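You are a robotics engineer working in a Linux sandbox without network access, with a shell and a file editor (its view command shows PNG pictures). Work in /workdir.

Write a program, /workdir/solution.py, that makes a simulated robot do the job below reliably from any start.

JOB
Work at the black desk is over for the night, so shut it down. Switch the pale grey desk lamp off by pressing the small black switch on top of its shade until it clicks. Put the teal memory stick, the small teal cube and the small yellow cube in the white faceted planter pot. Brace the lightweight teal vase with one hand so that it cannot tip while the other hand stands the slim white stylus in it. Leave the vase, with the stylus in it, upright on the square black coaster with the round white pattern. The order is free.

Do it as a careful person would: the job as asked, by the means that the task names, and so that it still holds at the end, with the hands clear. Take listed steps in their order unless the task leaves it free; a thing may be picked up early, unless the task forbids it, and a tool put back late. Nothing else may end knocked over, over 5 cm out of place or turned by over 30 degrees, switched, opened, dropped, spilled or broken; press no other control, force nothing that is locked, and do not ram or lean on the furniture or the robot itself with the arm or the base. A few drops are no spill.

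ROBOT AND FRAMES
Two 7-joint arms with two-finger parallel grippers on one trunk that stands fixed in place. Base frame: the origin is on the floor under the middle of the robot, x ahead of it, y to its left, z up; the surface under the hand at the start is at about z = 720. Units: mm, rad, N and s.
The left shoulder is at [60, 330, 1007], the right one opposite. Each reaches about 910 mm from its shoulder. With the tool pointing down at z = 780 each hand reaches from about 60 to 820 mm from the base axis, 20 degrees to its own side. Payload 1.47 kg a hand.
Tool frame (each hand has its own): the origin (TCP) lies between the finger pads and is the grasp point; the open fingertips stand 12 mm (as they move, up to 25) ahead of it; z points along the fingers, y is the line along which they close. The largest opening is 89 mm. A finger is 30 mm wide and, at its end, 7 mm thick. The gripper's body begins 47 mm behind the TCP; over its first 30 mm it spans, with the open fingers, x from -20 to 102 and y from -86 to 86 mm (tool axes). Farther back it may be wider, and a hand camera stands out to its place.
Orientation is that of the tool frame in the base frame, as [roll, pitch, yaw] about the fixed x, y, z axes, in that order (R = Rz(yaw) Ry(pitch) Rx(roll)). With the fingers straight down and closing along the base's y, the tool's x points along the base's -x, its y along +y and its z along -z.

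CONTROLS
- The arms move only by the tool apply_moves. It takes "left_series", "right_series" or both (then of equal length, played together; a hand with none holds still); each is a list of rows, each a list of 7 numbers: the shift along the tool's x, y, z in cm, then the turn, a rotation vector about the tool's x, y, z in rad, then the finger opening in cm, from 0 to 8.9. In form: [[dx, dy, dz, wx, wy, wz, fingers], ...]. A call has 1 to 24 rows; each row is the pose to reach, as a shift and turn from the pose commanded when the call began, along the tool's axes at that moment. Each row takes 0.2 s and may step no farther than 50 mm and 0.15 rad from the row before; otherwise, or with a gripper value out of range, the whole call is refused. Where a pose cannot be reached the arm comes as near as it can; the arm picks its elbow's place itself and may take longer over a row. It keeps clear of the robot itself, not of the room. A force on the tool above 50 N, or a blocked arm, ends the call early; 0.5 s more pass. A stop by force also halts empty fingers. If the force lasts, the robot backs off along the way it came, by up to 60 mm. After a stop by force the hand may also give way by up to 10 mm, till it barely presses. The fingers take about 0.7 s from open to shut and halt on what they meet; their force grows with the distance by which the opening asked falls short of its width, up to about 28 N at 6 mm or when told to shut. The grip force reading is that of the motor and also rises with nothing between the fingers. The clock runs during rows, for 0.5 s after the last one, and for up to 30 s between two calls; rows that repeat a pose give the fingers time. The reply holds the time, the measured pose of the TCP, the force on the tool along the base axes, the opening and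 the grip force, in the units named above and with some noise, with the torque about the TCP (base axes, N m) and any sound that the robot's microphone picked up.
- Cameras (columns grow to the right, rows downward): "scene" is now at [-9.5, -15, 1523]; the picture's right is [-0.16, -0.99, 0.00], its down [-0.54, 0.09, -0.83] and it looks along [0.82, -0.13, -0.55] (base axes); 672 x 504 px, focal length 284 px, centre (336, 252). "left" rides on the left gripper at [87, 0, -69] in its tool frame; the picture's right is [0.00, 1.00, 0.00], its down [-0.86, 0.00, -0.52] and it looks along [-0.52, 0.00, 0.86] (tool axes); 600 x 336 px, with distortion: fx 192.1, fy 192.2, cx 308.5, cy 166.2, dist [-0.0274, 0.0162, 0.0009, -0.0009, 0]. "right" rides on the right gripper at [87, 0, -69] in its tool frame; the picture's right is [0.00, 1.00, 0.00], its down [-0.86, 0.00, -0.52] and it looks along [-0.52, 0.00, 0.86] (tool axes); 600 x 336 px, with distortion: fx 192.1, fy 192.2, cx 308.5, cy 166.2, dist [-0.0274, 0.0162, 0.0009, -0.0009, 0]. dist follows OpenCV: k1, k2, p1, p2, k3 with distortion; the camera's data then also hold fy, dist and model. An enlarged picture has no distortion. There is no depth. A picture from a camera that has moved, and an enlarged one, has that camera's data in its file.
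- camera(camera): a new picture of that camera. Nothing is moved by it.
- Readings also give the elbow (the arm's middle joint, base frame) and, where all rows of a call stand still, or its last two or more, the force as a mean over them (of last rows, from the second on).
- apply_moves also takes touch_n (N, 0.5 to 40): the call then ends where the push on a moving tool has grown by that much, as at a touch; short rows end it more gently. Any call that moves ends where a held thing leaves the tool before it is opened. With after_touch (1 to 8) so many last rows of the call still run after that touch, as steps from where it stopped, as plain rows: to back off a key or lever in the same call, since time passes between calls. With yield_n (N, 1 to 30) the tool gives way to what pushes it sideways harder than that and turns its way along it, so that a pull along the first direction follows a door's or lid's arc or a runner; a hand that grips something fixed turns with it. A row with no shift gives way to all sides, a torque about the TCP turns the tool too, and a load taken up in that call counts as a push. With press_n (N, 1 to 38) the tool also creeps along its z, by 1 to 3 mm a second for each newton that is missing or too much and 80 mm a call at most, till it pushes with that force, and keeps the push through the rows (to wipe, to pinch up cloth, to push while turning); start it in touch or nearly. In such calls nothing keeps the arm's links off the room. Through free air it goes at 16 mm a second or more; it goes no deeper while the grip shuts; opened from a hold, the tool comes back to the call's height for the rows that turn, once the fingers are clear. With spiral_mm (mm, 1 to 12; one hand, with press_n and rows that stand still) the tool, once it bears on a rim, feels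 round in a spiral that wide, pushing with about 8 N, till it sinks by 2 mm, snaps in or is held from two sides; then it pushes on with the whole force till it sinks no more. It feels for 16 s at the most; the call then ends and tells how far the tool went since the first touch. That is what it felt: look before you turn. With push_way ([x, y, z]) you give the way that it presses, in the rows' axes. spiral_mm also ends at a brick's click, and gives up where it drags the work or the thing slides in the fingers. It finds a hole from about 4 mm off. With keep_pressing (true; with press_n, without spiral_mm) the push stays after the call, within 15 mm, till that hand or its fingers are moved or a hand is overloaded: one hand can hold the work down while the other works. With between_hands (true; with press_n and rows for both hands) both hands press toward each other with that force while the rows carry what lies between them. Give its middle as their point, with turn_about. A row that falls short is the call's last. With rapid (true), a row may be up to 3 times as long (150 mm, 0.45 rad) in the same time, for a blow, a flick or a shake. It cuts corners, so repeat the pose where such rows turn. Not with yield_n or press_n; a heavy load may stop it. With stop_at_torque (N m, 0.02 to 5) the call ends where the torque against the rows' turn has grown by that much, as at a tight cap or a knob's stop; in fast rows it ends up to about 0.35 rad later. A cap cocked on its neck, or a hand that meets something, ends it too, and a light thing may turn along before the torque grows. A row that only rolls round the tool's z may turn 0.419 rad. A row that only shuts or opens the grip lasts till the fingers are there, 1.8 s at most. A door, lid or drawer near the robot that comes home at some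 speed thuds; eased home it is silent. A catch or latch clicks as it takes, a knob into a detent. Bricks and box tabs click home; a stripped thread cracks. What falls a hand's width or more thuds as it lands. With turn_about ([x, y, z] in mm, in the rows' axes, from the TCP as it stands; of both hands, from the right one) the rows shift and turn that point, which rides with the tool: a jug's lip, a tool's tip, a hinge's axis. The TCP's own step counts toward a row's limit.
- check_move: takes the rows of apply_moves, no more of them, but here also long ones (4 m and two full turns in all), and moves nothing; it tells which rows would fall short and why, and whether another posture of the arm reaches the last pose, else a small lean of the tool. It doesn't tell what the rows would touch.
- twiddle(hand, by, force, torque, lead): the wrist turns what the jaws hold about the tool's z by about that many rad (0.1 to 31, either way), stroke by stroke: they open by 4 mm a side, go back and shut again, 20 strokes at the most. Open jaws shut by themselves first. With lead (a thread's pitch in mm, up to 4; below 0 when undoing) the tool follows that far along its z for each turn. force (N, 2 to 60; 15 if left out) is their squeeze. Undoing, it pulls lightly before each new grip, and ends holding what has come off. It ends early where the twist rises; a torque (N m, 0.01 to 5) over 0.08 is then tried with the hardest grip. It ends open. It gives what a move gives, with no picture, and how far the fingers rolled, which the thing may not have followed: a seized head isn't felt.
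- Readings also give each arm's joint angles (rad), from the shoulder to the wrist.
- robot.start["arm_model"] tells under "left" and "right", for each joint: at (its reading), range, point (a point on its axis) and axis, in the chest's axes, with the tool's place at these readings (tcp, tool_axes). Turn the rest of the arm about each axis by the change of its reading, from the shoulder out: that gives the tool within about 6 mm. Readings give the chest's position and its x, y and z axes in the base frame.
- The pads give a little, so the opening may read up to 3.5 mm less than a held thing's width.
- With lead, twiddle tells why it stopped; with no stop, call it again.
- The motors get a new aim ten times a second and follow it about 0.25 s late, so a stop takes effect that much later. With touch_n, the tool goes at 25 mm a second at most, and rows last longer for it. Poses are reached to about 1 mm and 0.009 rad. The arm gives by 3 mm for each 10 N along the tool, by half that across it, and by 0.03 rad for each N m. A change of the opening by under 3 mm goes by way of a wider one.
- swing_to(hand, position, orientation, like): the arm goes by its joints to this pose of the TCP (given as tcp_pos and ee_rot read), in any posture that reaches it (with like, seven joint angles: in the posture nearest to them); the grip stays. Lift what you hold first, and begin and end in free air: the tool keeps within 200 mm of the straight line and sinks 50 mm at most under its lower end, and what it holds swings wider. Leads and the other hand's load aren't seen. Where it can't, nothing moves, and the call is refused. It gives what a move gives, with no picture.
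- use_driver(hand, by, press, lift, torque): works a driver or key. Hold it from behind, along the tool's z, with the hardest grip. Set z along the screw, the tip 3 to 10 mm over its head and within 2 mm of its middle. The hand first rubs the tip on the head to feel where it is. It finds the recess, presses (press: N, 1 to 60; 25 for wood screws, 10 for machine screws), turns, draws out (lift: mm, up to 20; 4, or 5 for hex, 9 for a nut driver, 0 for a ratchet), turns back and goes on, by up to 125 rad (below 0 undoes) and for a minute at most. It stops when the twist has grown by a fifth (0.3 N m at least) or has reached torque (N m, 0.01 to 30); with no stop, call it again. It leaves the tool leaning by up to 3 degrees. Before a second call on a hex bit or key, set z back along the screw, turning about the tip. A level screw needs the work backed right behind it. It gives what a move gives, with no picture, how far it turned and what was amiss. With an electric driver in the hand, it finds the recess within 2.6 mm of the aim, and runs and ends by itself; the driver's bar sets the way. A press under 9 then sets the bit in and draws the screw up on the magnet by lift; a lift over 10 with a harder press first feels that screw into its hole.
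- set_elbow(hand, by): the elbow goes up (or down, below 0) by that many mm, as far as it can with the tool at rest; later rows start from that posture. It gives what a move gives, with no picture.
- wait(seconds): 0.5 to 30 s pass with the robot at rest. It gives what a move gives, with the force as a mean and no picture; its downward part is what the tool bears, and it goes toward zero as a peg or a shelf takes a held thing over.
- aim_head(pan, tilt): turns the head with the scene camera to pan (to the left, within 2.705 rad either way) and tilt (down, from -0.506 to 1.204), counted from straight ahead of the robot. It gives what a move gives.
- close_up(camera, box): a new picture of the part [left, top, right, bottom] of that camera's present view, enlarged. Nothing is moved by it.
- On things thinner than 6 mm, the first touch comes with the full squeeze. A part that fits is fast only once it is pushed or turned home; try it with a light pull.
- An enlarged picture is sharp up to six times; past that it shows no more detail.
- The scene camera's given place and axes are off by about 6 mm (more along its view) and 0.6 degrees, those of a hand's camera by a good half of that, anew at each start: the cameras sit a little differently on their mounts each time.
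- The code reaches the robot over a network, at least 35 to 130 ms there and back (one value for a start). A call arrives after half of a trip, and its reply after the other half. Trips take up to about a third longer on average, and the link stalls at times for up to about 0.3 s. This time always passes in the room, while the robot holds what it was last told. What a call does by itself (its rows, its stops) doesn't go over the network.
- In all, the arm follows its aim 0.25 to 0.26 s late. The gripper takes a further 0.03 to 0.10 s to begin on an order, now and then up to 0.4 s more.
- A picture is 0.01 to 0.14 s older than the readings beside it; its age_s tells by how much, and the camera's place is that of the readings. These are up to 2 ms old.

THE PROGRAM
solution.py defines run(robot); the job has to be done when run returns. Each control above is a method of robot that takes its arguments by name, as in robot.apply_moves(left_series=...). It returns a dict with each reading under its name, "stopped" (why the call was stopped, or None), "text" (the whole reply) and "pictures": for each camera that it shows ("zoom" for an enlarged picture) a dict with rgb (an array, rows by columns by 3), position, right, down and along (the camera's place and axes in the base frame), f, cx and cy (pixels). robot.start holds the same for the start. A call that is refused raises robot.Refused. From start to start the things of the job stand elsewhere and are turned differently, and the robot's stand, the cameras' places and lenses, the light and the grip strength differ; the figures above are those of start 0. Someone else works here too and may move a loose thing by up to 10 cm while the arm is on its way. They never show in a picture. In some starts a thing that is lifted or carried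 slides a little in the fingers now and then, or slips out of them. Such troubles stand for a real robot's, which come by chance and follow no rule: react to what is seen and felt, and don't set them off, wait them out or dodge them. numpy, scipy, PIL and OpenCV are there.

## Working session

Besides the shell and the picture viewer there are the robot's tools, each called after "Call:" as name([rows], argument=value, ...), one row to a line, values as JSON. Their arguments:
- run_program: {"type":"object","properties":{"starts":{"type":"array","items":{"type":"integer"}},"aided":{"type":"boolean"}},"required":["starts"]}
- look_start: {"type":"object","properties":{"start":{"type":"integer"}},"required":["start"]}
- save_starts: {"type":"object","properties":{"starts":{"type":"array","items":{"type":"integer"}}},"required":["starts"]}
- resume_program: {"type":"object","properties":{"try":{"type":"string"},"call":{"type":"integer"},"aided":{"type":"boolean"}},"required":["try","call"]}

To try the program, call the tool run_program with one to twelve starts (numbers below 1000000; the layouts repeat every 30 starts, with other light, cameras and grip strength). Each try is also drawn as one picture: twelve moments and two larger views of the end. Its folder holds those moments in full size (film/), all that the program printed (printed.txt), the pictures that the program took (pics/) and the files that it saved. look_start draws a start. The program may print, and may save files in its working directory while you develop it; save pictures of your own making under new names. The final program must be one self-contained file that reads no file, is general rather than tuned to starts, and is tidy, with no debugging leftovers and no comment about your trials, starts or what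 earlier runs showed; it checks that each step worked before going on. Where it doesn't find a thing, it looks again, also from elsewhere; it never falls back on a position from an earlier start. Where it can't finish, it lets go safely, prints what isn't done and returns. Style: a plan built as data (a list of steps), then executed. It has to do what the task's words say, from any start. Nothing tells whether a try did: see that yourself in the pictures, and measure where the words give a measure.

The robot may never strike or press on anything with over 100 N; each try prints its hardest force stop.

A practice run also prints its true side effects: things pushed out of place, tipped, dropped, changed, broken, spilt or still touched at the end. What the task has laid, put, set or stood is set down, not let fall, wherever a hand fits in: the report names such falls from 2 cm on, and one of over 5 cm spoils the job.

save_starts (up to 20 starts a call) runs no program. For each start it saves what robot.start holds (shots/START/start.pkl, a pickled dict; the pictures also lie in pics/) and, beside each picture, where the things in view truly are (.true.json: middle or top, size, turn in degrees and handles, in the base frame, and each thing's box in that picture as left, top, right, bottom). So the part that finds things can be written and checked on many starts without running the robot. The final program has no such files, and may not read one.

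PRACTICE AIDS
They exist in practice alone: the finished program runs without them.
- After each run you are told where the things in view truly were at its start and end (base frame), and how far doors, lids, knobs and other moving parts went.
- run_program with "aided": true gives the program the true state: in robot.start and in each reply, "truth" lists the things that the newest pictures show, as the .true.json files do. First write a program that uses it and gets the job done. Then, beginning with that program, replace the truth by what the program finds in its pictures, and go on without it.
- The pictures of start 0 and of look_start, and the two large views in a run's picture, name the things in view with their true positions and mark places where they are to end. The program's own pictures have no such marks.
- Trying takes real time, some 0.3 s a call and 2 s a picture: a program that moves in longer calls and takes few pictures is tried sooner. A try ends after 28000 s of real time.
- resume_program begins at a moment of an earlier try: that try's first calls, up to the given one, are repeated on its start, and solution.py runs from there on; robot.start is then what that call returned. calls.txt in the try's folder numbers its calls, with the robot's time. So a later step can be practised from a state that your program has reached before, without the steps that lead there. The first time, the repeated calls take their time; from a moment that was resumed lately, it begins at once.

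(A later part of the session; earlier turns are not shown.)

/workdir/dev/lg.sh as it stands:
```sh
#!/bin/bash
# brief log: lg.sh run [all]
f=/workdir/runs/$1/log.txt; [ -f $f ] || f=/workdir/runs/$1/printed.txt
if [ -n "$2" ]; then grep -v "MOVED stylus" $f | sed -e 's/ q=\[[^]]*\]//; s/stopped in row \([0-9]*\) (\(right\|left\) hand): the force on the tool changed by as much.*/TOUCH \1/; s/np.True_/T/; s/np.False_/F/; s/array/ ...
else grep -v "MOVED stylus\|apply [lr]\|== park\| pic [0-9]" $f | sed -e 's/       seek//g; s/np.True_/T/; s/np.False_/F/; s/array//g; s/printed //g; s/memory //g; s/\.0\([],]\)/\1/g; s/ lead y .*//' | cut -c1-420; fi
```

Call:
run_program(starts=[115,117,118,122,123,125,128,138,124,116,137,127], aided=true)

```text
start 115: the program ran to its end; ended at 227 s after 111 calls; force stops 0; side effects: none; picture: runs/017_start115/film.png
truly, at the start (base frame, mm): memory stick middle [344.0, -49.0, 724.0], turned 45.0 degrees; printed planter middle [473.0, -175.0, 752.0], turned 110.0 degrees; test cube middle [256.0, 35.0, 731.0], turned -88.0 degrees; test cube middle [591.0, -62.0, 731.0], turned 158.0 degrees; printed vase middle [341.0, -289.0, 780.0], turned -41.0 degrees; stylus middle [300.0, -120.0, 724.0], turned 173.0 degrees; coaster middle [587.0, -207.0, 722.0], turned -97.0 degrees; nozzle box middle [348.0, -525.0, 1074.0], turned -86.0 degrees; masking tape roll middle [475.0, -565.0, 1080.0], turned -90.0 degrees; laptop middle [603.0, 206.0, 949.0], turned -102.0 degrees; laptop lid middle [708.0, 184.0, 1131.0], turned to 113.0 degrees (shut 0.0, open 130.0); filament printer print head middle [709.0, -545.0, 1331.0], slid to 0.2 (shut 0.0, open 200.0)
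truly, at the end (base frame, mm): memory stick middle [474.0, -174.0, 772.0], turned 40.0 degrees; printed planter middle [473.0, -175.0, 752.0], turned 110.0 degrees; test cube middle [473.0, -174.0, 757.0], turned 130.0 degrees; printed vase middle [588.0, -208.0, 784.0], turned 19.0 degrees; stylus middle [588.0, -214.0, 811.0], turned -93.0 degrees; coaster middle [587.0, -207.0, 722.0], turned -97.0 degrees; nozzle box middle [348.0, -525.0, 1074.0], turned -86.0 degrees; masking tape roll middle [475.0, -565.0, 1080.0], turned -90.0 degrees; laptop middle [603.0, 206.0, 949.0], turned -102.0 degrees; magnet clip middle [562.0, 312.0, 818.0], turned -102.0 degrees; mouse middle [412.0, 261.0, 745.0], turned -104.0 degrees; mouse pad middle [400.0, 213.0, 721.0], turned -101.0 degrees; magnet clip middle [524.0, 133.0, 818.0], turned -102.0 degrees; snack wrapper middle [360.0, 520.0, 723.0]; laptop lid middle [708.0, 184.0, 1131.0], turned to 113.0 degrees (shut 0.0, open 130.0); laptop stand middle [623.0, 202.0, 869.0], turned -102.0 degrees
truly, parts that move: laptop lid turns from 0 (shut) to 130 (open) degrees: 113 at the start, 113 to 113 on the way, 113 at the end; filament printer print head slides from 0 (shut) to 200 (open) mm: 0.2 at the start, 0.2 to 0.2 on the way, 0.2 at the end; desk lamp head turns from -25 (shut) to 30 (open) degrees: 28 at the start, 28 to 28 on the way, 28 at the end; desk lamp arm turns from -40 (shut) to 10 (open) degrees: -25 at the start, -25.1 to -25 on the way, -25.1 at the end; desk lamp switch slides from 0 (shut) to 2 (open) mm: -0 at the start, -0 to -0 on the way, -0 at the end; desk down button slides from 0 (shut) to 2 (open) mm: -0 at the start, -0 to -0 on the way, -0 at the end; desk up button slides from 0 (shut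) to 2 (open) mm: -0 at the start, -0 to -0 on the way, -0 at the end; powered speaker volume dial turns from 0 (shut) to 210 (open) degrees: 0 at the start, 0 to 0 on the way, 0 at the end
The desk is shut down.

start 117: the program ran to its end; ended at 263 s after 124 calls; force stops 0; side effects: none; picture: runs/017_start117/film.png
truly, at the start (base frame, mm): memory stick middle [397.0, 71.0, 724.0], turned -149.0 degrees; printed planter middle [416.0, -34.0, 752.0], turned 138.0 degrees; test cube middle [269.0, -12.0, 731.0], turned -142.0 degrees; test cube middle [558.0, -17.0, 731.0], turned 88.0 degrees; printed vase middle [460.0, -200.0, 780.0], turned -90.0 degrees; stylus middle [323.0, -176.0, 724.0], turned 146.0 degrees; coaster middle [569.0, -208.0, 722.0], turned -96.0 degrees; nozzle box middle [348.0, -475.0, 1074.0], turned -86.0 degrees; masking tape roll middle [475.0, -515.0, 1080.0], turned -90.0 degrees; laptop middle [603.0, 256.0, 949.0], turned -102.0 degrees; laptop lid middle [708.0, 234.0, 1131.0], turned to 113.0 degrees (shut 0.0, open 130.0); filament printer power button middle [528.0, -680.0, 1089.0], slid to -0.0 (shut 0.0, open 2.0); filament printer print head middle [709.0, -495.0, 1331.0], slid to 0.2 (shut 0.0, open 200.0)
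truly, at the end (base frame, mm): memory stick middle [418.0, -30.0, 772.0], turned 80.0 degrees; printed planter middle [416.0, -34.0, 752.0], turned 138.0 degrees; test cube middle [415.0, -33.0, 735.0], turned -139.0 degrees; test cube middle [416.0, -33.0, 757.0], turned 59.0 degrees; printed vase middle [569.0, -208.0, 784.0], turned -88.0 degrees; stylus middle [572.0, -213.0, 811.0], turned -55.0 degrees; coaster middle [569.0, -208.0, 722.0], turned -96.0 degrees; nozzle box middle [348.0, -475.0, 1074.0], turned -86.0 degrees; masking tape roll middle [475.0, -515.0, 1080.0], turned -90.0 degrees; laptop middle [603.0, 256.0, 949.0], turned -102.0 degrees; mouse middle [412.0, 311.0, 745.0], turned -104.0 degrees; magnet clip middle [562.0, 362.0, 818.0], turned -102.0 degrees; magnet clip middle [524.0, 183.0, 818.0], turned -102.0 degrees; mouse pad middle [400.0, 263.0, 721.0], turned -101.0 degrees; laptop lid middle [708.0, 234.0, 1131.0], turned to 113.0 degrees (shut 0.0, open 130.0); laptop stand middle [623.0, 252.0, 869.0], turned -102.0 degrees
truly, parts that move: laptop lid turns from 0 (shut) to 130 (open) degrees: 113 at the start, 113 to 113 on the way, 113 at the end; filament printer power button slides from 0 (shut) to 2 (open) mm: -0 at the start, -0 to -0 on the way, -0 at the end; filament printer print head slides from 0 (shut) to 200 (open) mm: 0.2 at the start, 0.2 to 0.2 on the way, 0.2 at the end; desk lamp head turns from -25 (shut) to 30 (open) degrees: 28 at the start, 28 to 28.5 on the way, 28.5 at the end; desk lamp arm turns from -40 (shut) to 10 (open) degrees: -25 at the start, -25 to -24.4 on the way, -24.4 at the end; desk lamp switch slides from 0 (shut) to 2 (open) mm: -0 at the start, -0 to -0 on the way, -0 at the end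; desk down button slides from 0 (shut) to 2 (open) mm: -0 at the start, -0 to -0 on the way, -0 at the end; desk up button slides from 0 (shut) to 2 (open) mm: -0 at the start, -0 to -0 on the way, -0 at the end
The desk is shut down.

start 118: the program ran to its end; ended at 255 s after 125 calls; force stops 0; side effects: none; picture: runs/017_start118/film.png
truly, at the start (base frame, mm): memory stick middle [394.0, -37.0, 724.0], turned 118.0 degrees; printed planter middle [460.0, -151.0, 752.0], turned -30.0 degrees; test cube middle [401.0, 48.0, 731.0], turned -48.0 degrees; test cube middle [241.0, 145.0, 731.0], turned 80.0 degrees; printed vase middle [572.0, -264.0, 780.0], turned 89.0 degrees; stylus middle [276.0, -145.0, 724.0], turned -99.0 degrees; coaster middle [590.0, -160.0, 722.0], turned -90.0 degrees; nozzle box middle [348.0, -525.0, 1074.0], turned -86.0 degrees; masking tape roll middle [475.0, -565.0, 1080.0], turned -90.0 degrees; laptop middle [603.0, 206.0, 949.0], turned -102.0 degrees; laptop lid middle [708.0, 184.0, 1131.0], turned to 113.0 degrees (shut 0.0, open 130.0); filament printer print head middle [709.0, -545.0, 1331.0], slid to 0.2 (shut 0.0, open 200.0)
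truly, at the end (base frame, mm): memory stick middle [459.0, -149.0, 772.0], turned 99.0 degrees; printed planter middle [460.0, -151.0, 752.0], turned -30.0 degrees; test cube middle [459.0, -150.0, 757.0], turned 120.0 degrees; printed vase middle [591.0, -160.0, 784.0], turned 29.0 degrees; stylus middle [589.0, -166.0, 811.0], turned -108.0 degrees; coaster middle [590.0, -160.0, 722.0], turned -90.0 degrees; nozzle box middle [348.0, -525.0, 1074.0], turned -86.0 degrees; masking tape roll middle [475.0, -565.0, 1080.0], turned -90.0 degrees; laptop middle [603.0, 206.0, 949.0], turned -102.0 degrees; magnet clip middle [562.0, 312.0, 818.0], turned -102.0 degrees; mouse middle [412.0, 261.0, 745.0], turned -104.0 degrees; mouse pad middle [400.0, 213.0, 721.0], turned -101.0 degrees; magnet clip middle [524.0, 133.0, 818.0], turned -102.0 degrees; snack wrapper middle [360.0, 520.0, 723.0]; desk up button middle [226.0, -214.0, 688.0], slid to -0.0 (shut 0.0, open 2.0); desk down button middle [226.0, -192.0, 688.0], slid to -0.0 (shut 0.0, open 2.0)
truly, parts that move: laptop lid turns from 0 (shut) to 130 (open) degrees: 113 at the start, 113 to 113 on the way, 113 at the end; filament printer print head slides from 0 (shut) to 200 (open) mm: 0.2 at the start, 0.2 to 0.2 on the way, 0.2 at the end; desk lamp head turns from -25 (shut) to 30 (open) degrees: 28 at the start, 28 to 28 on the way, 28 at the end; desk lamp switch slides from 0 (shut) to 2 (open) mm: -0 at the start, -0 to -0 on the way, -0 at the end; desk lamp arm turns from -40 (shut) to 10 (open) degrees: -25 at the start, -25.1 to -25 on the way, -25.1 at the end; desk down button slides from 0 (shut) to 2 (open) mm: -0 at the start, -0 to -0 on the way, -0 at the end; desk up button slides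 from 0 (shut) to 2 (open) mm: -0 at the start, -0 to -0 on the way, -0 at the end; powered speaker volume dial turns from 0 (shut) to 210 (open) degrees: 0 at the start, 0 to 0 on the way, 0 at the end
The desk is shut down.

start 122: the program ran to its end; ended at 267 s after 125 calls; force stops 0; side effects: none; picture: runs/017_start122/film.png
truly, at the start (base frame, mm): memory stick middle [309.0, -105.0, 724.0], turned 67.0 degrees; printed planter middle [536.0, -49.0, 752.0], turned -96.0 degrees; test cube middle [353.0, 34.0, 731.0], turned 85.0 degrees; test cube middle [426.0, -157.0, 731.0], turned 168.0 degrees; printed vase middle [340.0, -306.0, 780.0], turned -172.0 degrees; stylus middle [404.0, -10.0, 724.0], turned -98.0 degrees; coaster middle [590.0, -160.0, 722.0], turned -90.0 degrees; nozzle box middle [348.0, -525.0, 1074.0], turned -86.0 degrees; masking tape roll middle [475.0, -565.0, 1080.0], turned -90.0 degrees; laptop middle [603.0, 206.0, 949.0], turned -102.0 degrees; laptop lid middle [708.0, 184.0, 1131.0], turned to 113.0 degrees (shut 0.0, open 130.0); filament printer print head middle [709.0, -545.0, 1331.0], slid to 0.2 (shut 0.0, open 200.0)
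truly, at the end (base frame, mm): memory stick middle [536.0, -47.0, 772.0], turned -119.0 degrees; printed planter middle [536.0, -49.0, 752.0], turned -96.0 degrees; test cube middle [528.0, -46.0, 757.0], turned 164.0 degrees; printed vase middle [595.0, -159.0, 784.0], turned -41.0 degrees; stylus middle [596.0, -164.0, 811.0], turned -72.0 degrees; coaster middle [590.0, -160.0, 722.0], turned -90.0 degrees; nozzle box middle [348.0, -525.0, 1074.0], turned -86.0 degrees; masking tape roll middle [475.0, -565.0, 1080.0], turned -90.0 degrees; laptop middle [603.0, 206.0, 949.0], turned -102.0 degrees; magnet clip middle [562.0, 312.0, 818.0], turned -102.0 degrees; mouse middle [412.0, 261.0, 745.0], turned -104.0 degrees; mouse pad middle [400.0, 213.0, 721.0], turned -101.0 degrees; magnet clip middle [524.0, 133.0, 818.0], turned -102.0 degrees; snack wrapper middle [360.0, 520.0, 723.0]; desk up button middle [226.0, -214.0, 688.0], slid to -0.0 (shut 0.0, open 2.0); desk down button middle [226.0, -192.0, 688.0], slid to -0.0 (shut 0.0, open 2.0)
truly, parts that move: laptop lid turns from 0 (shut) to 130 (open) degrees: 113 at the start, 113 to 113 on the way, 113 at the end; filament printer print head slides from 0 (shut) to 200 (open) mm: 0.2 at the start, 0.2 to 0.2 on the way, 0.2 at the end; desk lamp head turns from -25 (shut) to 30 (open) degrees: 28 at the start, 28 to 28 on the way, 28 at the end; desk lamp switch slides from 0 (shut) to 2 (open) mm: -0 at the start, -0 to -0 on the way, -0 at the end; desk lamp arm turns from -40 (shut) to 10 (open) degrees: -25 at the start, -25.2 to -25 on the way, -25.2 at the end; powered speaker volume dial turns from 0 (shut) to 210 (open) degrees: 0 at the start, 0 to 0 on the way, 0 at the end; desk down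 button slides from 0 (shut) to 2 (open) mm: -0 at the start, -0 to -0 on the way, -0 at the end; desk up button slides from 0 (shut) to 2 (open) mm: -0 at the start, -0 to -0 on the way, -0 at the end
The desk is shut down.

start 123: the program ran to its end; ended at 253 s after 121 calls; force stops 0; side effects: none; picture: runs/017_start123/film.png
truly, at the start (base frame, mm): memory stick middle [346.0, -4.0, 724.0], turned -132.0 degrees; printed planter middle [696.0, -102.0, 752.0], turned 93.0 degrees; test cube middle [379.0, -99.0, 731.0], turned -30.0 degrees; test cube middle [438.0, -146.0, 731.0], turned -144.0 degrees; printed vase middle [497.0, -325.0, 780.0], turned -170.0 degrees; stylus middle [321.0, -220.0, 724.0], turned 81.0 degrees; coaster middle [624.0, -224.0, 722.0], turned 162.0 degrees; nozzle box middle [398.0, -575.0, 1074.0], turned -86.0 degrees; masking tape roll middle [525.0, -615.0, 1080.0], turned -90.0 degrees
truly, at the end (base frame, mm): memory stick middle [704.0, -99.0, 750.0], turned -160.0 degrees; printed planter middle [695.0, -102.0, 752.0], turned 92.0 degrees; test cube middle [709.0, -104.0, 735.0], turned 50.0 degrees; printed vase middle [627.0, -221.0, 784.0], turned 170.0 degrees; stylus middle [630.0, -226.0, 811.0], turned -63.0 degrees; coaster middle [624.0, -224.0, 722.0], turned 162.0 degrees; nozzle box middle [398.0, -575.0, 1074.0], turned -86.0 degrees; masking tape roll middle [525.0, -615.0, 1080.0], turned -90.0 degrees
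truly, parts that move: desk lamp head turns from -25 (shut) to 30 (open) degrees: 28 at the start, 28 to 28 on the way, 28 at the end; filament printer print head slides from 0 (shut) to 200 (open) mm: 0.2 at the start, 0.2 to 0.2 on the way, 0.2 at the end; desk lamp switch slides from 0 (shut) to 2 (open) mm: -0 at the start, -0 to -0 on the way, -0 at the end; desk lamp arm turns from -40 (shut) to 10 (open) degrees: -25 at the start, -25.2 to -25 on the way, -25.2 at the end; powered speaker volume dial turns from 0 (shut) to 210 (open) degrees: 0 at the start, 0 to 0 on the way, 0 at the end; desk down button slides from 0 (shut) to 2 (open) mm: -0 at the start, -0 to -0 on the way, -0 at the end; desk up button slides from 0 (shut) to 2 (open) mm: -0 at the start, -0 to -0 on the way, -0 at the end; game console power button slides from 0 (shut) to 2 (open) mm: -0 at the start, -0 to -0 on the way, -0 at the end
The desk is shut down.

start 125: the program ran to its end; ended at 358 s after 154 calls; force stops 0; side effects: none; picture: runs/017_start125/film.png
truly, at the start (base frame, mm): memory stick middle [358.0, -89.0, 724.0], turned 39.0 degrees; printed planter middle [557.0, -100.0, 752.0], turned -37.0 degrees; test cube middle [307.0, -151.0, 731.0], turned 168.0 degrees; test cube middle [313.0, -211.0, 731.0], turned -51.0 degrees; printed vase middle [457.0, -283.0, 780.0], turned 31.0 degrees; stylus middle [502.0, -211.0, 724.0], turned -180.0 degrees; coaster middle [640.0, -210.0, 722.0], turned -90.0 degrees; nozzle box middle [398.0, -575.0, 1074.0], turned -86.0 degrees; masking tape roll middle [525.0, -615.0, 1080.0], turned -90.0 degrees
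truly, at the end (base frame, mm): memory stick middle [557.0, -96.0, 772.0], turned -79.0 degrees; printed planter middle [557.0, -100.0, 752.0], turned -37.0 degrees; test cube middle [556.0, -91.0, 757.0], turned 171.0 degrees; printed vase middle [640.0, -208.0, 784.0], turned -51.0 degrees; stylus middle [642.0, -203.0, 811.0], turned 78.0 degrees; coaster middle [640.0, -210.0, 722.0], turned -90.0 degrees; nozzle box middle [398.0, -575.0, 1074.0], turned -86.0 degrees; masking tape roll middle [525.0, -615.0, 1080.0], turned -90.0 degrees; mouse middle [462.0, 211.0, 745.0], turned -104.0 degrees; snack wrapper middle [410.0, 470.0, 723.0]; magnet clip middle [612.0, 262.0, 818.0], turned -102.0 degrees; desk up button middle [276.0, -264.0, 688.0], slid to -0.0 (shut 0.0, open 2.0); desk down button middle [276.0, -242.0, 688.0], slid to -0.0 (shut 0.0, open 2.0); laptop middle [653.0, 156.0, 949.0], turned -102.0 degrees; mouse pad middle [450.0, 163.0, 721.0], turned -101.0 degrees; magnet clip middle [574.0, 83.0, 818.0], turned -102.0 degrees
truly, parts that move: desk lamp head turns from -25 (shut) to 30 (open) degrees: 28 at the start, 28 to 29.6 on the way, 29.6 at the end; filament printer print head slides from 0 (shut) to 200 (open) mm: 0.2 at the start, 0.2 to 0.2 on the way, 0.2 at the end; desk lamp switch slides from 0 (shut) to 2 (open) mm: -0 at the start, -0 to -0 on the way, -0 at the end; desk lamp arm turns from -40 (shut) to 10 (open) degrees: -25 at the start, -25.2 to -23.8 on the way, -23.8 at the end; desk up button slides from 0 (shut) to 2 (open) mm: -0 at the start, -0 to -0 on the way, -0 at the end; desk down button slides from 0 (shut) to 2 (open) mm: -0 at the start, -0 to -0 on the way, -0 at the end; powered speaker volume dial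 turns from 0 (shut) to 210 (open) degrees: 0 at the start, 0 to 0 on the way, 0 at the end; game console power button slides from 0 (shut) to 2 (open) mm: -0 at the start, -0 to -0 on the way, -0 at the end
Setback: the stylus is not to be seen where it was.
Setback: the stylus slipped out of the right hand.
The desk is shut down.

start 128: the program ran to its end; ended at 236 s after 109 calls; force stops 0; side effects: headset lead was pushed out of place; headset lead is still touched; picture: runs/017_start128/film.png
truly, at the start (base frame, mm): memory stick middle [408.0, -46.0, 724.0], turned -123.0 degrees; printed planter middle [619.0, -120.0, 752.0], turned 96.0 degrees; test cube middle [380.0, -141.0, 731.0], turned -35.0 degrees; test cube middle [456.0, -210.0, 731.0], turned 135.0 degrees; printed vase middle [316.0, -245.0, 780.0], turned 87.0 degrees; stylus middle [302.0, -14.0, 724.0], turned 85.0 degrees; coaster middle [640.0, -237.0, 722.0], turned 174.0 degrees; nozzle box middle [398.0, -525.0, 1074.0], turned -86.0 degrees; masking tape roll middle [525.0, -565.0, 1080.0], turned -90.0 degrees; laptop middle [653.0, 206.0, 949.0], turned -102.0 degrees
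truly, at the end (base frame, mm): memory stick middle [618.0, -117.0, 772.0], turned 40.0 degrees; printed planter middle [618.0, -119.0, 752.0], turned 95.0 degrees; test cube middle [618.0, -118.0, 757.0], turned 130.0 degrees; printed vase middle [643.0, -235.0, 784.0], turned 167.0 degrees; stylus middle [639.0, -241.0, 811.0], turned -128.0 degrees; coaster middle [640.0, -237.0, 722.0], turned 174.0 degrees; nozzle box middle [398.0, -525.0, 1074.0], turned -86.0 degrees; audio lead middle [370.0, -211.0, 827.0]; masking tape roll middle [525.0, -565.0, 1080.0], turned -90.0 degrees; mouse middle [459.0, 260.0, 745.0], turned -105.0 degrees; laptop middle [653.0, 206.0, 949.0], turned -102.0 degrees; magnet clip middle [612.0, 312.0, 818.0], turned -102.0 degrees; mouse pad middle [450.0, 214.0, 721.0], turned -101.0 degrees; desk up button middle [276.0, -214.0, 688.0], slid to -0.0 (shut 0.0, open 2.0); snack wrapper middle [410.0, 520.0, 723.0]; magnet clip middle [574.0, 133.0, 818.0], turned -102.0 degrees
truly, parts that move: desk lamp head turns from -25 (shut) to 30 (open) degrees: 28 at the start, 28 to 28 on the way, 28 at the end; filament printer print head slides from 0 (shut) to 200 (open) mm: 0.2 at the start, 0.2 to 0.2 on the way, 0.2 at the end; desk lamp switch slides from 0 (shut) to 2 (open) mm: -0 at the start, -0 to -0 on the way, -0 at the end; desk lamp arm turns from -40 (shut) to 10 (open) degrees: -25 at the start, -25.2 to -25 on the way, -25.2 at the end; desk up button slides from 0 (shut) to 2 (open) mm: -0 at the start, -0 to -0 on the way, -0 at the end; desk down button slides from 0 (shut) to 2 (open) mm: -0 at the start, -0 to -0 on the way, -0 at the end; powered speaker volume dial turns from 0 (shut) to 210 (open) degrees: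 0 at the start, 0 to 0 on the way, 0 at the end; game console power button slides from 0 (shut) to 2 (open) mm: -0 at the start, -0 to -0 on the way, -0 at the end
The desk is shut down.

start 138: the program ran to its end; ended at 244 s after 110 calls; force stops 0; side effects: none; picture: runs/017_start138/film.png
truly, at the start (base frame, mm): memory stick middle [282.0, -5.0, 724.0], turned 76.0 degrees; printed planter middle [331.0, -95.0, 752.0], turned 90.0 degrees; test cube middle [403.0, -78.0, 731.0], turned 5.0 degrees; test cube middle [378.0, -35.0, 731.0], turned -99.0 degrees; printed vase middle [510.0, -278.0, 780.0], turned -78.0 degrees; stylus middle [367.0, -271.0, 724.0], turned -110.0 degrees; coaster middle [553.0, -136.0, 722.0], turned 162.0 degrees; nozzle box middle [348.0, -525.0, 1074.0], turned -86.0 degrees; masking tape roll middle [475.0, -565.0, 1080.0], turned -90.0 degrees; laptop middle [603.0, 206.0, 949.0], turned -102.0 degrees; laptop lid middle [708.0, 184.0, 1131.0], turned to 113.0 degrees (shut 0.0, open 130.0); filament printer print head middle [709.0, -545.0, 1331.0], slid to 0.2 (shut 0.0, open 200.0)
truly, at the end (base frame, mm): memory stick middle [332.0, -98.0, 772.0], turned -61.0 degrees; printed planter middle [330.0, -94.0, 752.0], turned 90.0 degrees; test cube middle [333.0, -91.0, 735.0], turned 21.0 degrees; test cube middle [331.0, -94.0, 757.0], turned 20.0 degrees; printed vase middle [553.0, -134.0, 784.0], turned -57.0 degrees; stylus middle [553.0, -128.0, 811.0], turned -98.0 degrees; coaster middle [553.0, -136.0, 722.0], turned 162.0 degrees; nozzle box middle [348.0, -525.0, 1074.0], turned -86.0 degrees; masking tape roll middle [475.0, -565.0, 1080.0], turned -90.0 degrees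; desk up button middle [226.0, -214.0, 688.0], slid to -0.0 (shut 0.0, open 2.0); desk down button middle [226.0, -192.0, 688.0], slid to -0.0 (shut 0.0, open 2.0); laptop middle [603.0, 206.0, 949.0], turned -102.0 degrees; laptop lid middle [708.0, 184.0, 1131.0], turned to 112.9 degrees (shut 0.0, open 130.0)
truly, parts that move: laptop lid turns from 0 (shut) to 130 (open) degrees: 113 at the start, 112.9 to 113 on the way, 112.9 at the end; filament printer print head slides from 0 (shut) to 200 (open) mm: 0.2 at the start, 0.2 to 0.2 on the way, 0.2 at the end; desk lamp head turns from -25 (shut) to 30 (open) degrees: 28 at the start, 28 to 28.4 on the way, 28.4 at the end; desk lamp switch slides from 0 (shut) to 2 (open) mm: -0 at the start, -0 to -0 on the way, -0 at the end; desk lamp arm turns from -40 (shut) to 10 (open) degrees: -25 at the start, -25.1 to -25 on the way, -25.1 at the end; desk down button slides from 0 (shut) to 2 (open) mm: -0 at the start, -0 to -0 on the way, -0 at the end; desk up button slides from 0 (shut) to 2 (open) mm: -0 at the start, -0 to -0 on the way, -0 at the end; powered speaker volume dial turns from 0 (shut) to 210 (open) degrees: 0 at the start, 0 to 0 on the way, 0 at the end
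The desk is shut down.

start 124: the program ran to its end; ended at 881 s after 327 calls; force stops 0; side effects: vase tipped; picture: runs/017_start124/film.png
truly, at the start (base frame, mm): memory stick middle [314.0, -79.0, 724.0], turned -63.0 degrees; printed planter middle [563.0, -40.0, 752.0], turned -78.0 degrees; test cube middle [311.0, 88.0, 731.0], turned -170.0 degrees; test cube middle [599.0, 47.0, 731.0], turned -21.0 degrees; printed vase middle [467.0, -217.0, 780.0], turned -17.0 degrees; stylus middle [412.0, -65.0, 724.0], turned 92.0 degrees; coaster middle [672.0, 3.0, 722.0], turned 175.0 degrees; nozzle box middle [398.0, -475.0, 1074.0], turned -86.0 degrees; masking tape roll middle [525.0, -515.0, 1080.0], turned -90.0 degrees; laptop middle [653.0, 256.0, 949.0], turned -102.0 degrees
truly, at the end (base frame, mm): memory stick middle [565.0, -40.0, 750.0], turned -39.0 degrees; printed planter middle [563.0, -39.0, 752.0], turned -78.0 degrees; test cube middle [575.0, -30.0, 735.0], turned -121.0 degrees; printed vase middle [-104.0, -359.0, 38.0], turned 19.0 degrees; stylus middle [510.0, -183.0, 724.0], turned -18.0 degrees; coaster middle [672.0, 3.0, 722.0], turned 175.0 degrees; nozzle box middle [398.0, -475.0, 1074.0], turned -86.0 degrees; masking tape roll middle [525.0, -515.0, 1080.0], turned -90.0 degrees; mouse middle [462.0, 311.0, 745.0], turned -104.0 degrees; laptop middle [653.0, 256.0, 949.0], turned -102.0 degrees; mouse pad middle [450.0, 263.0, 721.0], turned -101.0 degrees; magnet clip middle [612.0, 362.0, 818.0], turned -102.0 degrees; magnet clip middle [574.0, 183.0, 818.0], turned -102.0 degrees; snack wrapper middle [410.0, 570.0, 723.0]; laptop stand middle [673.0, 252.0, 869.0], turned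 -102.0 degrees; laptop lid middle [758.0, 234.0, 1131.0], turned to 113.0 degrees (shut 0.0, open 130.0)
truly, parts that move: desk lamp head turns from -25 (shut) to 30 (open) degrees: 28 at the start, 28 to 28 on the way, 28 at the end; filament printer print head slides from 0 (shut) to 200 (open) mm: 0.2 at the start, 0.2 to 0.2 on the way, 0.2 at the end; desk lamp arm turns from -40 (shut) to 10 (open) degrees: -25 at the start, -25.1 to -25 on the way, -25.1 at the end; desk lamp switch slides from 0 (shut) to 2 (open) mm: -0 at the start, -0 to -0 on the way, -0 at the end; desk down button slides from 0 (shut) to 2 (open) mm: -0 at the start, -0 to -0 on the way, -0 at the end; desk up button slides from 0 (shut) to 2 (open) mm: -0 at the start, -0 to -0 on the way, -0 at the end; powered speaker volume dial turns from 0 (shut) to 210 (open) degrees: 0 at the start, 0 to 0 on the way, 0 at the end; game console power button slides from 0 (shut) to 2 (open) mm: -0 at the start, -0 to -0 on the way, -0 at the end
Setback: the vase is not to be seen where it was.
Setback: not to be found: vase.
Setback: not to be found: vase.
Setback: not to be found: vase.
Setback: not to be found: vase.
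Setback: not to be found: vase.
Setback: not to be found: vase.
Setback: not to be found: vase.
Setback: not to be found: vase.
Setback: not to be found: vase.
Setback: not to be found: vase.
Setback: not to be found: vase.
Setback: not to be found: vase.
Setback: not to be found: vase.
Setback: not to be found: vase.
Setback: not to be found: vase.
Setback: not to be found: vase.
Setback: not to be found: vase.
Not done: stand the stylus in the braced vase; leave the vase on the coaster.

start 116: the program ran to its end; ended at 259 s after 121 calls; force stops 0; side effects: none; picture: runs/017_start116/film.png
truly, at the start (base frame, mm): memory stick middle [349.0, -197.0, 724.0], turned -115.0 degrees; printed planter middle [579.0, -344.0, 752.0], turned 131.0 degrees; test cube middle [300.0, -191.0, 731.0], turned 159.0 degrees; test cube middle [476.0, -76.0, 731.0], turned -162.0 degrees; printed vase middle [460.0, -300.0, 780.0], turned -90.0 degrees; stylus middle [323.0, -370.0, 724.0], turned -180.0 degrees; coaster middle [479.0, -173.0, 722.0], turned 77.0 degrees; nozzle box middle [348.0, -575.0, 1074.0], turned -86.0 degrees; masking tape roll middle [475.0, -615.0, 1080.0], turned -90.0 degrees; laptop middle [603.0, 156.0, 949.0], turned -102.0 degrees; laptop lid middle [708.0, 134.0, 1131.0], turned to 113.0 degrees (shut 0.0, open 130.0); desk lamp head middle [748.0, -219.0, 1303.0], turned to 28.0 degrees (shut -25.0, open 30.0)
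truly, at the end (base frame, mm): memory stick middle [577.0, -344.0, 772.0], turned -100.0 degrees; printed planter middle [579.0, -344.0, 752.0], turned 131.0 degrees; test cube middle [577.0, -346.0, 757.0], turned -10.0 degrees; printed vase middle [479.0, -172.0, 784.0], turned -151.0 degrees; stylus middle [485.0, -174.0, 811.0], turned 151.0 degrees; coaster middle [479.0, -173.0, 722.0], turned 77.0 degrees; nozzle box middle [348.0, -575.0, 1074.0], turned -86.0 degrees; masking tape roll middle [475.0, -615.0, 1080.0], turned -90.0 degrees; magnet clip middle [562.0, 262.0, 818.0], turned -102.0 degrees; laptop middle [603.0, 156.0, 949.0], turned -102.0 degrees; mouse middle [412.0, 211.0, 745.0], turned -104.0 degrees; snack wrapper middle [360.0, 470.0, 723.0]; mouse pad middle [400.0, 163.0, 721.0], turned -101.0 degrees; desk up button middle [226.0, -264.0, 688.0], slid to -0.0 (shut 0.0, open 2.0); desk down button middle [226.0, -242.0, 688.0], slid to -0.0 (shut 0.0, open 2.0); magnet clip middle [524.0, 83.0, 818.0], turned -102.0 degrees
truly, parts that move: laptop lid turns from 0 (shut) to 130 (open) degrees: 113 at the start, 113 to 113 on the way, 113 at the end; desk lamp head turns from -25 (shut) to 30 (open) degrees: 28 at the start, 28 to 28 on the way, 28 at the end; desk lamp switch slides from 0 (shut) to 2 (open) mm: -0 at the start, -0 to -0 on the way, -0 at the end; desk lamp arm turns from -40 (shut) to 10 (open) degrees: -25 at the start, -25 to -25 on the way, -25 at the end; filament printer print head slides from 0 (shut) to 200 (open) mm: 0.2 at the start, 0.2 to 0.2 on the way, 0.2 at the end; desk up button slides from 0 (shut) to 2 (open) mm: -0 at the start, -0 to -0 on the way, -0 at the end; desk down button slides from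 0 (shut) to 2 (open) mm: -0 at the start, -0 to -0 on the way, -0 at the end; powered speaker volume dial turns from 0 (shut) to 210 (open) degrees: 0 at the start, 0 to 0 on the way, 0 at the end
The desk is shut down.

start 137: the program ran to its end; ended at 310 s after 143 calls; force stops 0; side effects: none; picture: runs/017_start137/film.png
truly, at the start (base frame, mm): memory stick middle [439.0, -76.0, 724.0], turned -170.0 degrees; printed planter middle [437.0, -9.0, 752.0], turned -102.0 degrees; test cube middle [342.0, 91.0, 731.0], turned -26.0 degrees; test cube middle [622.0, -17.0, 731.0], turned -99.0 degrees; printed vase middle [482.0, -176.0, 780.0], turned -109.0 degrees; stylus middle [339.0, -89.0, 724.0], turned 109.0 degrees; coaster middle [698.0, 8.0, 722.0], turned -90.0 degrees; nozzle box middle [398.0, -475.0, 1074.0], turned -86.0 degrees; masking tape roll middle [525.0, -515.0, 1080.0], turned -90.0 degrees; laptop middle [653.0, 256.0, 949.0], turned -102.0 degrees
truly, at the end (base frame, mm): memory stick middle [439.0, -10.0, 772.0], turned -160.0 degrees; printed planter middle [437.0, -9.0, 752.0], turned -102.0 degrees; test cube middle [438.0, -7.0, 757.0], turned -129.0 degrees; printed vase middle [702.0, 12.0, 784.0], turned 9.0 degrees; stylus middle [706.0, 17.0, 811.0], turned 59.0 degrees; coaster middle [698.0, 8.0, 722.0], turned -90.0 degrees; nozzle box middle [398.0, -475.0, 1074.0], turned -86.0 degrees; masking tape roll middle [525.0, -515.0, 1080.0], turned -90.0 degrees; mouse middle [462.0, 311.0, 745.0], turned -104.0 degrees; laptop middle [653.0, 256.0, 949.0], turned -102.0 degrees; mouse pad middle [450.0, 263.0, 721.0], turned -101.0 degrees; magnet clip middle [612.0, 362.0,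 818.0], turned -102.0 degrees; magnet clip middle [574.0, 183.0, 818.0], turned -102.0 degrees; snack wrapper middle [410.0, 570.0, 723.0]; laptop stand middle [673.0, 252.0, 869.0], turned -102.0 degrees; laptop lid middle [758.0, 234.0, 1131.0], turned to 113.0 degrees (shut 0.0, open 130.0)
truly, parts that move: desk lamp head turns from -25 (shut) to 30 (open) degrees: 28 at the start, 28 to 28 on the way, 28 at the end; filament printer print head slides from 0 (shut) to 200 (open) mm: 0.2 at the start, 0.2 to 0.2 on the way, 0.2 at the end; desk lamp arm turns from -40 (shut) to 10 (open) degrees: -25 at the start, -25.2 to -25 on the way, -25.2 at the end; desk lamp switch slides from 0 (shut) to 2 (open) mm: -0 at the start, -0 to -0 on the way, -0 at the end; powered speaker volume dial turns from 0 (shut) to 210 (open) degrees: 0 at the start, 0 to 0 on the way, 0 at the end; desk down button slides from 0 (shut) to 2 (open) mm: -0 at the start, -0 to -0 on the way, -0 at the end; desk up button slides from 0 (shut) to 2 (open) mm: -0 at the start, -0 to -0 on the way, -0 at the end; game console power button slides from 0 (shut) to 2 (open) mm: -0 at the start, -0 to -0 on the way, -0 at the end
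Setback: the memory stick is not to be seen where it was.
The desk is shut down.

start 127: the program ran to its end; ended at 264 s after 124 calls; force stops 0; side effects: none; picture: runs/017_start127/film.png
truly, at the start (base frame, mm): memory stick middle [348.0, -22.0, 724.0], turned -22.0 degrees; printed planter middle [489.0, -149.0, 752.0], turned -162.0 degrees; test cube middle [355.0, -93.0, 731.0], turned -28.0 degrees; test cube middle [293.0, 71.0, 731.0], turned -56.0 degrees; printed vase middle [392.0, -244.0, 780.0], turned -124.0 degrees; stylus middle [450.0, 32.0, 724.0], turned 94.0 degrees; coaster middle [634.0, -33.0, 722.0], turned 170.0 degrees; nozzle box middle [398.0, -475.0, 1074.0], turned -86.0 degrees; masking tape roll middle [525.0, -515.0, 1080.0], turned -90.0 degrees; laptop middle [653.0, 256.0, 949.0], turned -102.0 degrees
truly, at the end (base frame, mm): memory stick middle [490.0, -149.0, 772.0], turned -160.0 degrees; printed planter middle [490.0, -150.0, 752.0], turned -162.0 degrees; test cube middle [491.0, -148.0, 757.0], turned -80.0 degrees; printed vase middle [633.0, -34.0, 784.0], turned -4.0 degrees; stylus middle [635.0, -29.0, 811.0], turned -117.0 degrees; coaster middle [634.0, -33.0, 722.0], turned 170.0 degrees; nozzle box middle [398.0, -475.0, 1074.0], turned -86.0 degrees; masking tape roll middle [525.0, -515.0, 1080.0], turned -90.0 degrees; mouse middle [462.0, 311.0, 745.0], turned -104.0 degrees; laptop middle [653.0, 256.0, 949.0], turned -102.0 degrees; mouse pad middle [450.0, 263.0, 721.0], turned -101.0 degrees; magnet clip middle [612.0, 362.0, 818.0], turned -102.0 degrees; magnet clip middle [574.0, 183.0, 818.0], turned -102.0 degrees; snack wrapper middle [410.0, 570.0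, 723.0]; laptop stand middle [673.0, 252.0, 869.0], turned -102.0 degrees; laptop lid middle [758.0, 234.0, 1131.0], turned to 113.0 degrees (shut 0.0, open 130.0)
truly, parts that move: desk lamp head turns from -25 (shut) to 30 (open) degrees: 28 at the start, 28 to 30 on the way, 30 at the end; filament printer print head slides from 0 (shut) to 200 (open) mm: 0.2 at the start, 0.2 to 0.2 on the way, 0.2 at the end; desk lamp arm turns from -40 (shut) to 10 (open) degrees: -25 at the start, -25 to -22.8 on the way, -22.8 at the end; desk lamp switch slides from 0 (shut) to 2 (open) mm: -0 at the start, -0 to -0 on the way, -0 at the end; desk down button slides from 0 (shut) to 2 (open) mm: -0 at the start, -0 to -0 on the way, -0 at the end; desk up button slides from 0 (shut) to 2 (open) mm: -0 at the start, -0 to -0 on the way, -0 at the end; powered speaker volume dial turns from 0 (shut) to 210 (open) degrees: 0 at the start, 0 to 0 on the way, 0 at the end; game console power button slides from 0 (shut) to 2 (open) mm: -0 at the start, -0 to -0 on the way, -0 at the end
The desk is shut down.
```

```bash
cd /workdir; dev/lg.sh 017_start124 all 190 | awk '/== stand_stylus/{f=1} f' | head -60
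```

```text
== stand_stylus
== carry_vase [334. -12. 720.]
  [75] t=161.6 (15+17s) apply r13 [455.4, -151.0, 838.3] F=[1.0, 0.2, 0.0] w=25.0  
  [76] t=163.0 (0+3s) apply r1 [455.1, -151.3, 838.2] F=[0.03, 0.0, 0.07] w=88.8  
  [77] camera right pic 22
       seek planter 0.16       seek vase 0.96    >> glance vase [468.0, -216.0] 0 err [0.6, 1.2] 0
  [78] t=165.6 (1+4s) apply r5 [464.3, -212.2, 807.8] F=[-0.4, -0.4, -0.3] w=88.8  
  [79] t=167.0 (0+3s) apply r4 [468.2, -212.6, 787.5] F=[0.2, 0.0, -0.3] w=88.8  
  [80] t=168.5 (0+5s) apply r1 [468.1, -212.6, 787.7] F=[-0.02, 0.22, 0.02] w=83.3  
  [81] t=169.7 (0+4s) apply r3 [468.6, -214.2, 805.2] F=[0.0, -0.2, -0.6] w=83.3  
  [82] t=171.0 (0+3s) apply r4 [398.2, -191.0, 805.8] F=[-0.2, 0.5, -0.4] w=80.2  
  [83] t=172.6 (0+6s) apply r5 [349.6, -112.8, 803.4] F=[0.2, -0.2, 0.6] w=80.2  
  [84] t=174.2 (0+5s) apply r5 [335.5, -9.0, 806.4] F=[-0.2, -0.5, -1.2] w=80.2  
  [85] t=176.4 (0+11s) apply r13 [334.3, -9.2, 795.7] F=[-0.5, 0.6, 0.9] w=80.2 TOUCH 8
  [86] t=177.4 (0+5s) apply r1 [334.3, -9.2, 795.7] F=[0.01, 0.27, 0.35] w=88.7  
  [87] t=180.0 (0+5s) apply r10 [323.8, 52.4, 844.5] F=[-0.4, 0.3, 0.3] w=88.7  
== pick stylus  
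  [88] t=184.8 (2+8s) apply r13 [411.2, -146.6, 823.2] F=[0.3, 0.3, 0.1] w=27.0  
  [89] camera right pic 23
       seek vase 0.31       seek planter 0.68       seek stylus 1.00    >> glance stylus [411.0, -64.0] 91 err [1.4, 1.0] -1 lead y [-9.0, -5.0, -8.0, -3.0, 4.0, 4.0, 2.0]
  [90] t=188.6 (2+6s) apply r5 [413.4, -133.1, 762.4] F=[0.9, -0.4, 0.0] w=27.0  
  [91] t=190.8 (0+4s) apply r7 [412.3, -130.8, 747.8] F=[0.1, -0.3, 1.6] w=27.0 TOUCH 7
  [92] t=191.6 (0+2s) apply r1 [412.3, -130.8, 749.1] F=[0.3, 0.1, 0.1] w=27.0  
  [93] t=192.6 (0+3s) apply r1 [412.3, -130.8, 749.1] F=[0.07, 0.14, 0.03] w=8.3  
  [94] t=194.0 (0+8s) apply r4 [411.9, -130.1, 782.2] F=[-0.3, -0.2, -0.4] w=8.3  
  [95] t=201.5 (2+40s) apply r24 [403.9, -47.9, 1037.4] F=[-0.4, 0.8, 0.5] w=8.3  ['heard: thud, thud']
      MOVED printed vase [333.0, -15.0, 782.0] -> [-104.0, -359.0, 38.0]
  [96] t=203.3 (0+12s) apply r6 [347.7, -33.6, 1017.8] F=[-0.6, 0.0, -1.0] w=8.3  
== brace_vase 
  [97] t=204.6 (0+5s) apply l1 [327.0, 330.3, 1229.5] F=[0.1, 0.26, 0.27] w=39.8  
  [98] t=210.8 (2+14s) apply l19 [345.9, 63.5, 828.3] F=[-0.3, -0.6, 0.4] w=39.8  
  [99] t=212.0 (0+2s) apply l1 [346.0, 64.0, 829.1] F=[-0.2, -0.1, -0.19] w=88.6  
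  [100] camera left pic 24
       seek planter 0.83       seek vase 0.26    >> glance vase NOT SEEN
Setback: the vase is not to be seen where it was.
== recover
== put_aside
  [101] t=213.9 (1+2s) apply r1 [347.9, -33.5, 1014.4] F=[0.3, 0.1, 0.1] w=8.3  
  [102] t=220.3 (3+9s) apply r15 [447.3, -160.8, 794.5] F=[-0.1, -0.5, -0.5] w=8.3  
  [103] t=221.3 (0+2s) apply r2 [447.6, -163.4, 773.4] F=[-0.1, -0.4, -0.2] w=8.3  
  [104] t=224.2 (0+6s) apply r11 [447.7, -162.2, 749.4] F=[-0.1, -0.6, 0.9] w=8.3 TOUCH 11
  [105] t=225.2 (0+2s) apply r1 [447.4, -162.3, 749.2] F=[-0.04, 0.03, -0.17] w=20.5  
  [106] t=226.8 (0+3s) apply r5 [436.7, -157.9, 807.4] F=[-0.2, -0.2, -0.2] w=20.5  
  [107] t=227.6 (0+1s) apply l1 [346.0, 64.0, 829.1] F=[0.17, 0.04, -0.37] w=88.6  
  [108] t=229.4 (0+2s) apply l5 [357.9, 133.2, 858.1] F=[-0.5, -0.9, -0.3] w=88.6  
== park left
  [109] t=230.6 (0+2s) apply l1 [357.0, 132.9, 858.1] F=[-0.02, 0.23, 0.2] w=39.7  
  [110] t=234.6 (1+4s) apply l10 [332.3, 329.4, 1051.8] F=[0.0, 0.1, 0.4] w=39.7  
== park right
  [111] t=238.5 (2+4s) apply r9 [330.1, -328.5, 1049.7] F=[-0.4, 0.4, -0.1] w=20.5  
  [112] close_up scene pic 25
       seek vase 0.27       seek planter 0.97       seek coaster 0.83       seek stylus 1.00       seek yellow cube 0.24       seek teal cube 0.31       seek memory stick 0.42    >> survey p
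== stand_stylus
  [113] t=250.3 (9+13s) apply r10 [579.4, -112.4, 921.1] F=[0.3, -0.4, -0.7] w=20.5  
  [114] camera right pic 26
       seek vase 0.27    >> scan planter [561.0, -37.0] 37 err [-2.3, 1.8] 0; coaster [670.0, 5.0] 87 err [-1.8, 2.2] -0; stylus [509.0, -182.0] 162 err [-0.8, 1.0] 0
  [115] t=255.0 (2+6s) apply r11 [445.1, -5.1, 921.0] F=[-0.7, 0.5, 0.1] w=20.5  
  [116] camera right pic 27
       seek vase 0.28    >> scan planter [561.0, -37.0] 37 err [-2.3, 1.8] 0; coaster [670.0, 5.0] 87 err [-1.8, 2.2] -0; stylus [509.0, -182.0] 162 err [-0.8, 1.0] 0
  [117] t=260.6 (2+7s) apply r15 [448.3, -136.4, 921.4] F=[-0.8, -0.1, -0.4] w=20.5  
```

```bash
cd /workdir && dev/lg.sh 017_start128 all 150 | awk '/== stand_stylus/{f=1} f' | head -70; grep -o '"name": "audio lead"[^}]*}' runs/017_start128/state.jsonl | cut -c1-400 | uniq
```

```text
== stand_stylus
== pick stylus  
  [64] t=139.2 (12+17s) apply r11 [306.5, 71.0, 818.4] F=[0.0, 0.0, 0.3] w=27.0  
  [65] camera right pic 20
       seek vase 0.41       seek planter 0.68       seek stylus 0.69    >> glance stylus [301.0, -12.0] 85 err [-1.1, 2.2] 0 lead y [-4.0, -4.0, 2.0, 
  [66] t=142.3 (7+5s) apply r4 [306.9, 57.7, 764.9] F=[0.6, 0.2, -0.4] w=27.0  
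  [67] t=144.6 (0+3s) apply r8 [306.4, 52.8, 747.9] F=[0.0, 0.1, -0.1] w=27.0  
  [68] t=145.8 (0+5s) apply r1 [306.6, 52.9, 747.9] F=[0.1, -0.14, 0.14] w=8.3  
  [69] t=149.1 (0+20s) apply r13 [306.0, 147.6, 782.7] F=[0.2, 0.3, -0.3] w=8.3  
  [70] t=156.4 (2+28s) apply r24 [348.3, -110.1, 985.5] F=[-0.1, 1.3, -1.0] w=8.3  
  [71] t=158.7 (0+17s) apply r8 [340.0, -234.0, 1015.7] F=[0.5, 1.5, -0.8] w=8.3  
== brace_vase 
  [72] t=159.9 (0+8s) apply l1 [327.0, 330.4, 1229.4] F=[-0.01, -0.01, -0.23] w=40.1  
  [73] t=167.4 (1+42s) apply l24 [292.0, -20.9, 1101.7] F=[0.4, -0.2, -0.2] w=40.1  
  [74] t=170.7 (0+23s) apply l13 [256.3, -193.7, 828.1] F=[-0.6, 0.6, -0.3] w=40.1  
  [75] t=172.7 (0+14s) apply l1 [255.5, -194.6, 828.5] F=[-0.04, 0.02, 0.05] w=88.6  
  [76] camera left pic 21
       seek planter 0.86       seek vase 0.92    >> glance vase [316.0, -245.0] 0 err [-0.3, -0.4] 0
  [77] t=175.4 (1+13s) apply l6 [315.7, -243.0, 811.3] F=[0.0, -0.4, -0.2] w=88.6  
  [78] t=177.2 (0+11s) apply l1 [315.5, -243.2, 812.5] F=[0.49, 0.19, 1.63] w=67.6  
== lower_stylus [-140.   -0.   53.] [-1. -0.  0.]
  [79] camera left pic 22
    >> sight_stylus (([ 316.3, -244. ,  840. ]), 'tip', ([-140. ,   -0. ,   53.3]), ([-141.2,   -0. ,   62.6]), 'down', ([-0.98, -0.  ,  0.21]), ([-0.
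  [80] t=178.6 (0+9s) apply r2 [345.0, -234.1, 1005.1] F=[0.1, 1.4, 0.1] w=8.3  
  [81] t=181.6 (0+22s) apply r12 [346.4, -233.0, 970.4] F=[0.4, -0.1, 0.1] w=8.3  
  [82] t=186.0 (0+23s) apply r18 [346.1, -234.4, 885.0] F=[0.5, 0.7, -0.6] w=8.3  
  [83] t=188.6 (0+15s) apply r13 [346.0, -233.2, 874.0] F=[-0.2, 1.1, 0.2] w=8.3 TOUCH 10
  [84] t=189.7 (0+7s) apply r1 [346.0, -233.1, 873.9] F=[0.08, 0.58, -0.28] w=28.2  
  [85] t=190.9 (0+9s) apply r3 [377.1, -221.7, 881.2] F=[0.0, 1.0, -0.3] w=28.2  
  [86] t=191.9 (0+6s) apply l1 [315.2, -243.3, 812.4] F=[-0.15, 0.22, 0.09] w=88.6  
  [87] t=193.6 (0+10s) apply l5 [259.7, -196.5, 828.0] F=[0.7, 0.1, -0.4] w=88.6  
  [88] camera left pic 23
    >> seen_in_vase (T, [('printed vase', [317.0, -244.0, 780.0], 0), ('stylus', [322.0, -242.0, 807.0], 94)])
== park left
  [89] t=195.1 (0+6s) apply l1 [259.4, -196.8, 827.6] F=[0.14, -0.01, -0.22] w=40.4  
  [90] t=201.6 (1+35s) apply l24 [327.5, 331.5, 1049.0] F=[0.0, -0.2, 0.2] w=40.4  
== carry_vase [ 642. -235.  724.]
  [91] t=207.0 (4+34s) apply r7 [345.0, -194.3, 851.0] F=[-0.4, -0.5, 0.7] w=28.2  
  [92] t=208.5 (0+6s) apply r1 [344.8, -194.2, 851.0] F=[-0.1, 0.12, -0.15] w=88.7  
  [93] camera right pic 24
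       seek planter 0.13       seek vase 0.76    >> glance vase [318.0, -245.0] 0 err [0.8, -0.8] 0
  [94] t=211.2 (1+14s) apply r5 [318.7, -243.2, 810.5] F=[-0.2, 0.1, -0.2] w=88.7  
  [95] t=212.7 (0+8s) apply r4 [320.2, -242.3, 787.3] F=[-0.2, -0.6, -0.7] w=88.7  
  [96] t=214.4 (0+11s) apply r1 [320.2, -242.1, 787.7] F=[-0.02, 0.09, 0.01] w=81.7  
  [97] t=215.7 (0+6s) apply r3 [319.3, -243.1, 804.8] F=[0.0, -0.3, -1.1] w=81.7  
  [98] t=217.5 (0+13s) apply r6 [438.4, -200.0, 805.4] F=[0.1, -0.6, -1.7] w=81.7  
  [99] t=218.9 (0+8s) apply r4 [518.8, -205.8, 807.1] F=[0.4, 0.3, -1.2] w=81.7  
  [100] camera right pic 25
       seek planter 0.00       seek coaster 0.00    >> glance coaster NOT SEEN
  [101] close_up scene pic 26
       seek coaster 0.10  [102] t=221.5 (1+15s) apply r4 [599.1, -223.7, 809.7] F=[-0.4, 0.4, -1.1] w=81.2  
  [103] t=222.6 (0+6s) apply r2 [639.2, -231.8, 809.2] F=[-0.6, 0.2, -0.6] w=81.2  
  [104] t=225.3 (0+13s) apply r12 [639.9, -232.4, 794.3] F=[0.1, 0.4, 0.5] w=81.2 TOUCH 10
  [105] t=226.3 (0+7s) apply r1 [639.9, -232.4, 794.2] F=[-0.14, -0.11, 0.22] w=88.9  
  [106] t=229.0 (0+14s) apply r10 [595.7, -197.4, 857.2] F=[-0.4, 0.2, -0.2] w=88.9  
== park left
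== park right
  [107] t=230.3 (0+8s) apply r1 [596.0, -197.5, 857.3] F=[-0.05, -0.03, -0.42] w=40.1  
  [108] t=235.5 (1+28s) apply r17 [331.3, -328.2, 1050.0] F=[0.6, 0.7, -0.5] w=40.1  
  [109] close_up scene pic 27
       seek vase 0.84       seek planter 0.98       seek coaster 0.36       seek stylus 0.22       seek yellow cube 0.17       seek teal cube 0.32    
    >> survey vase [649.0, -233.0] 0 err [6.3, 1.9] 0; planter [618.0, -116.0] 5 err [0.3, 2.9] -0; coaster [642.0, -235.0] 83 err [2.4, 2.0] 0 stowed
The desk is shut down.
"name": "audio lead", "centre": [357.0, -54.0, 470.0], "corners": [[633.0, 2.0, 954.0], [642.0, 22.0, 962.0], [271.0, -22.0, 702.0], [320.0, -300.0, 2.0]], "top_z": 962.0}
"name": "audio lead", "centre": [362.0, -175.0, 719.0], "corners": [[642.0, 22.0, 962.0], [642.0, 22.0, 962.0], [268.0, -178.0, 227.0], [275.0, -212.0, 109.0]], "top_z": 1065.0}
"name": "audio lead", "centre": [349.0, -134.0, 633.0], "corners": [[532.0, -200.0, 885.0], [642.0, 22.0, 962.0], [234.0, -113.0, 138.0], [228.0, -136.0, 34.0]], "top_z": 962.0}
"name": "audio lead", "centre": [352.0, -100.0, 595.0], "corners": [[641.0, 19.0, 961.0], [642.0, 22.0, 962.0], [275.0, -106.0, 652.0], [275.0, -182.0, 2.0]], "top_z": 962.0}
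"name": "audio lead", "centre": [372.0, -116.0, 591.0], "corners": [[641.0, 19.0, 961.0], [642.0, 22.0, 962.0], [254.0, -128.0, 119.0], [275.0, -182.0, 2.0]], "top_z": 962.0}
"name": "audio lead", "centre": [370.0, -211.0, 827.0], "corners": [[642.0, 22.0, 962.0], [642.0, 22.0, 962.0], [266.0, -166.0, 402.0], [384.0, -370.0, 1112.0]], "top_z": 1112.0}
```

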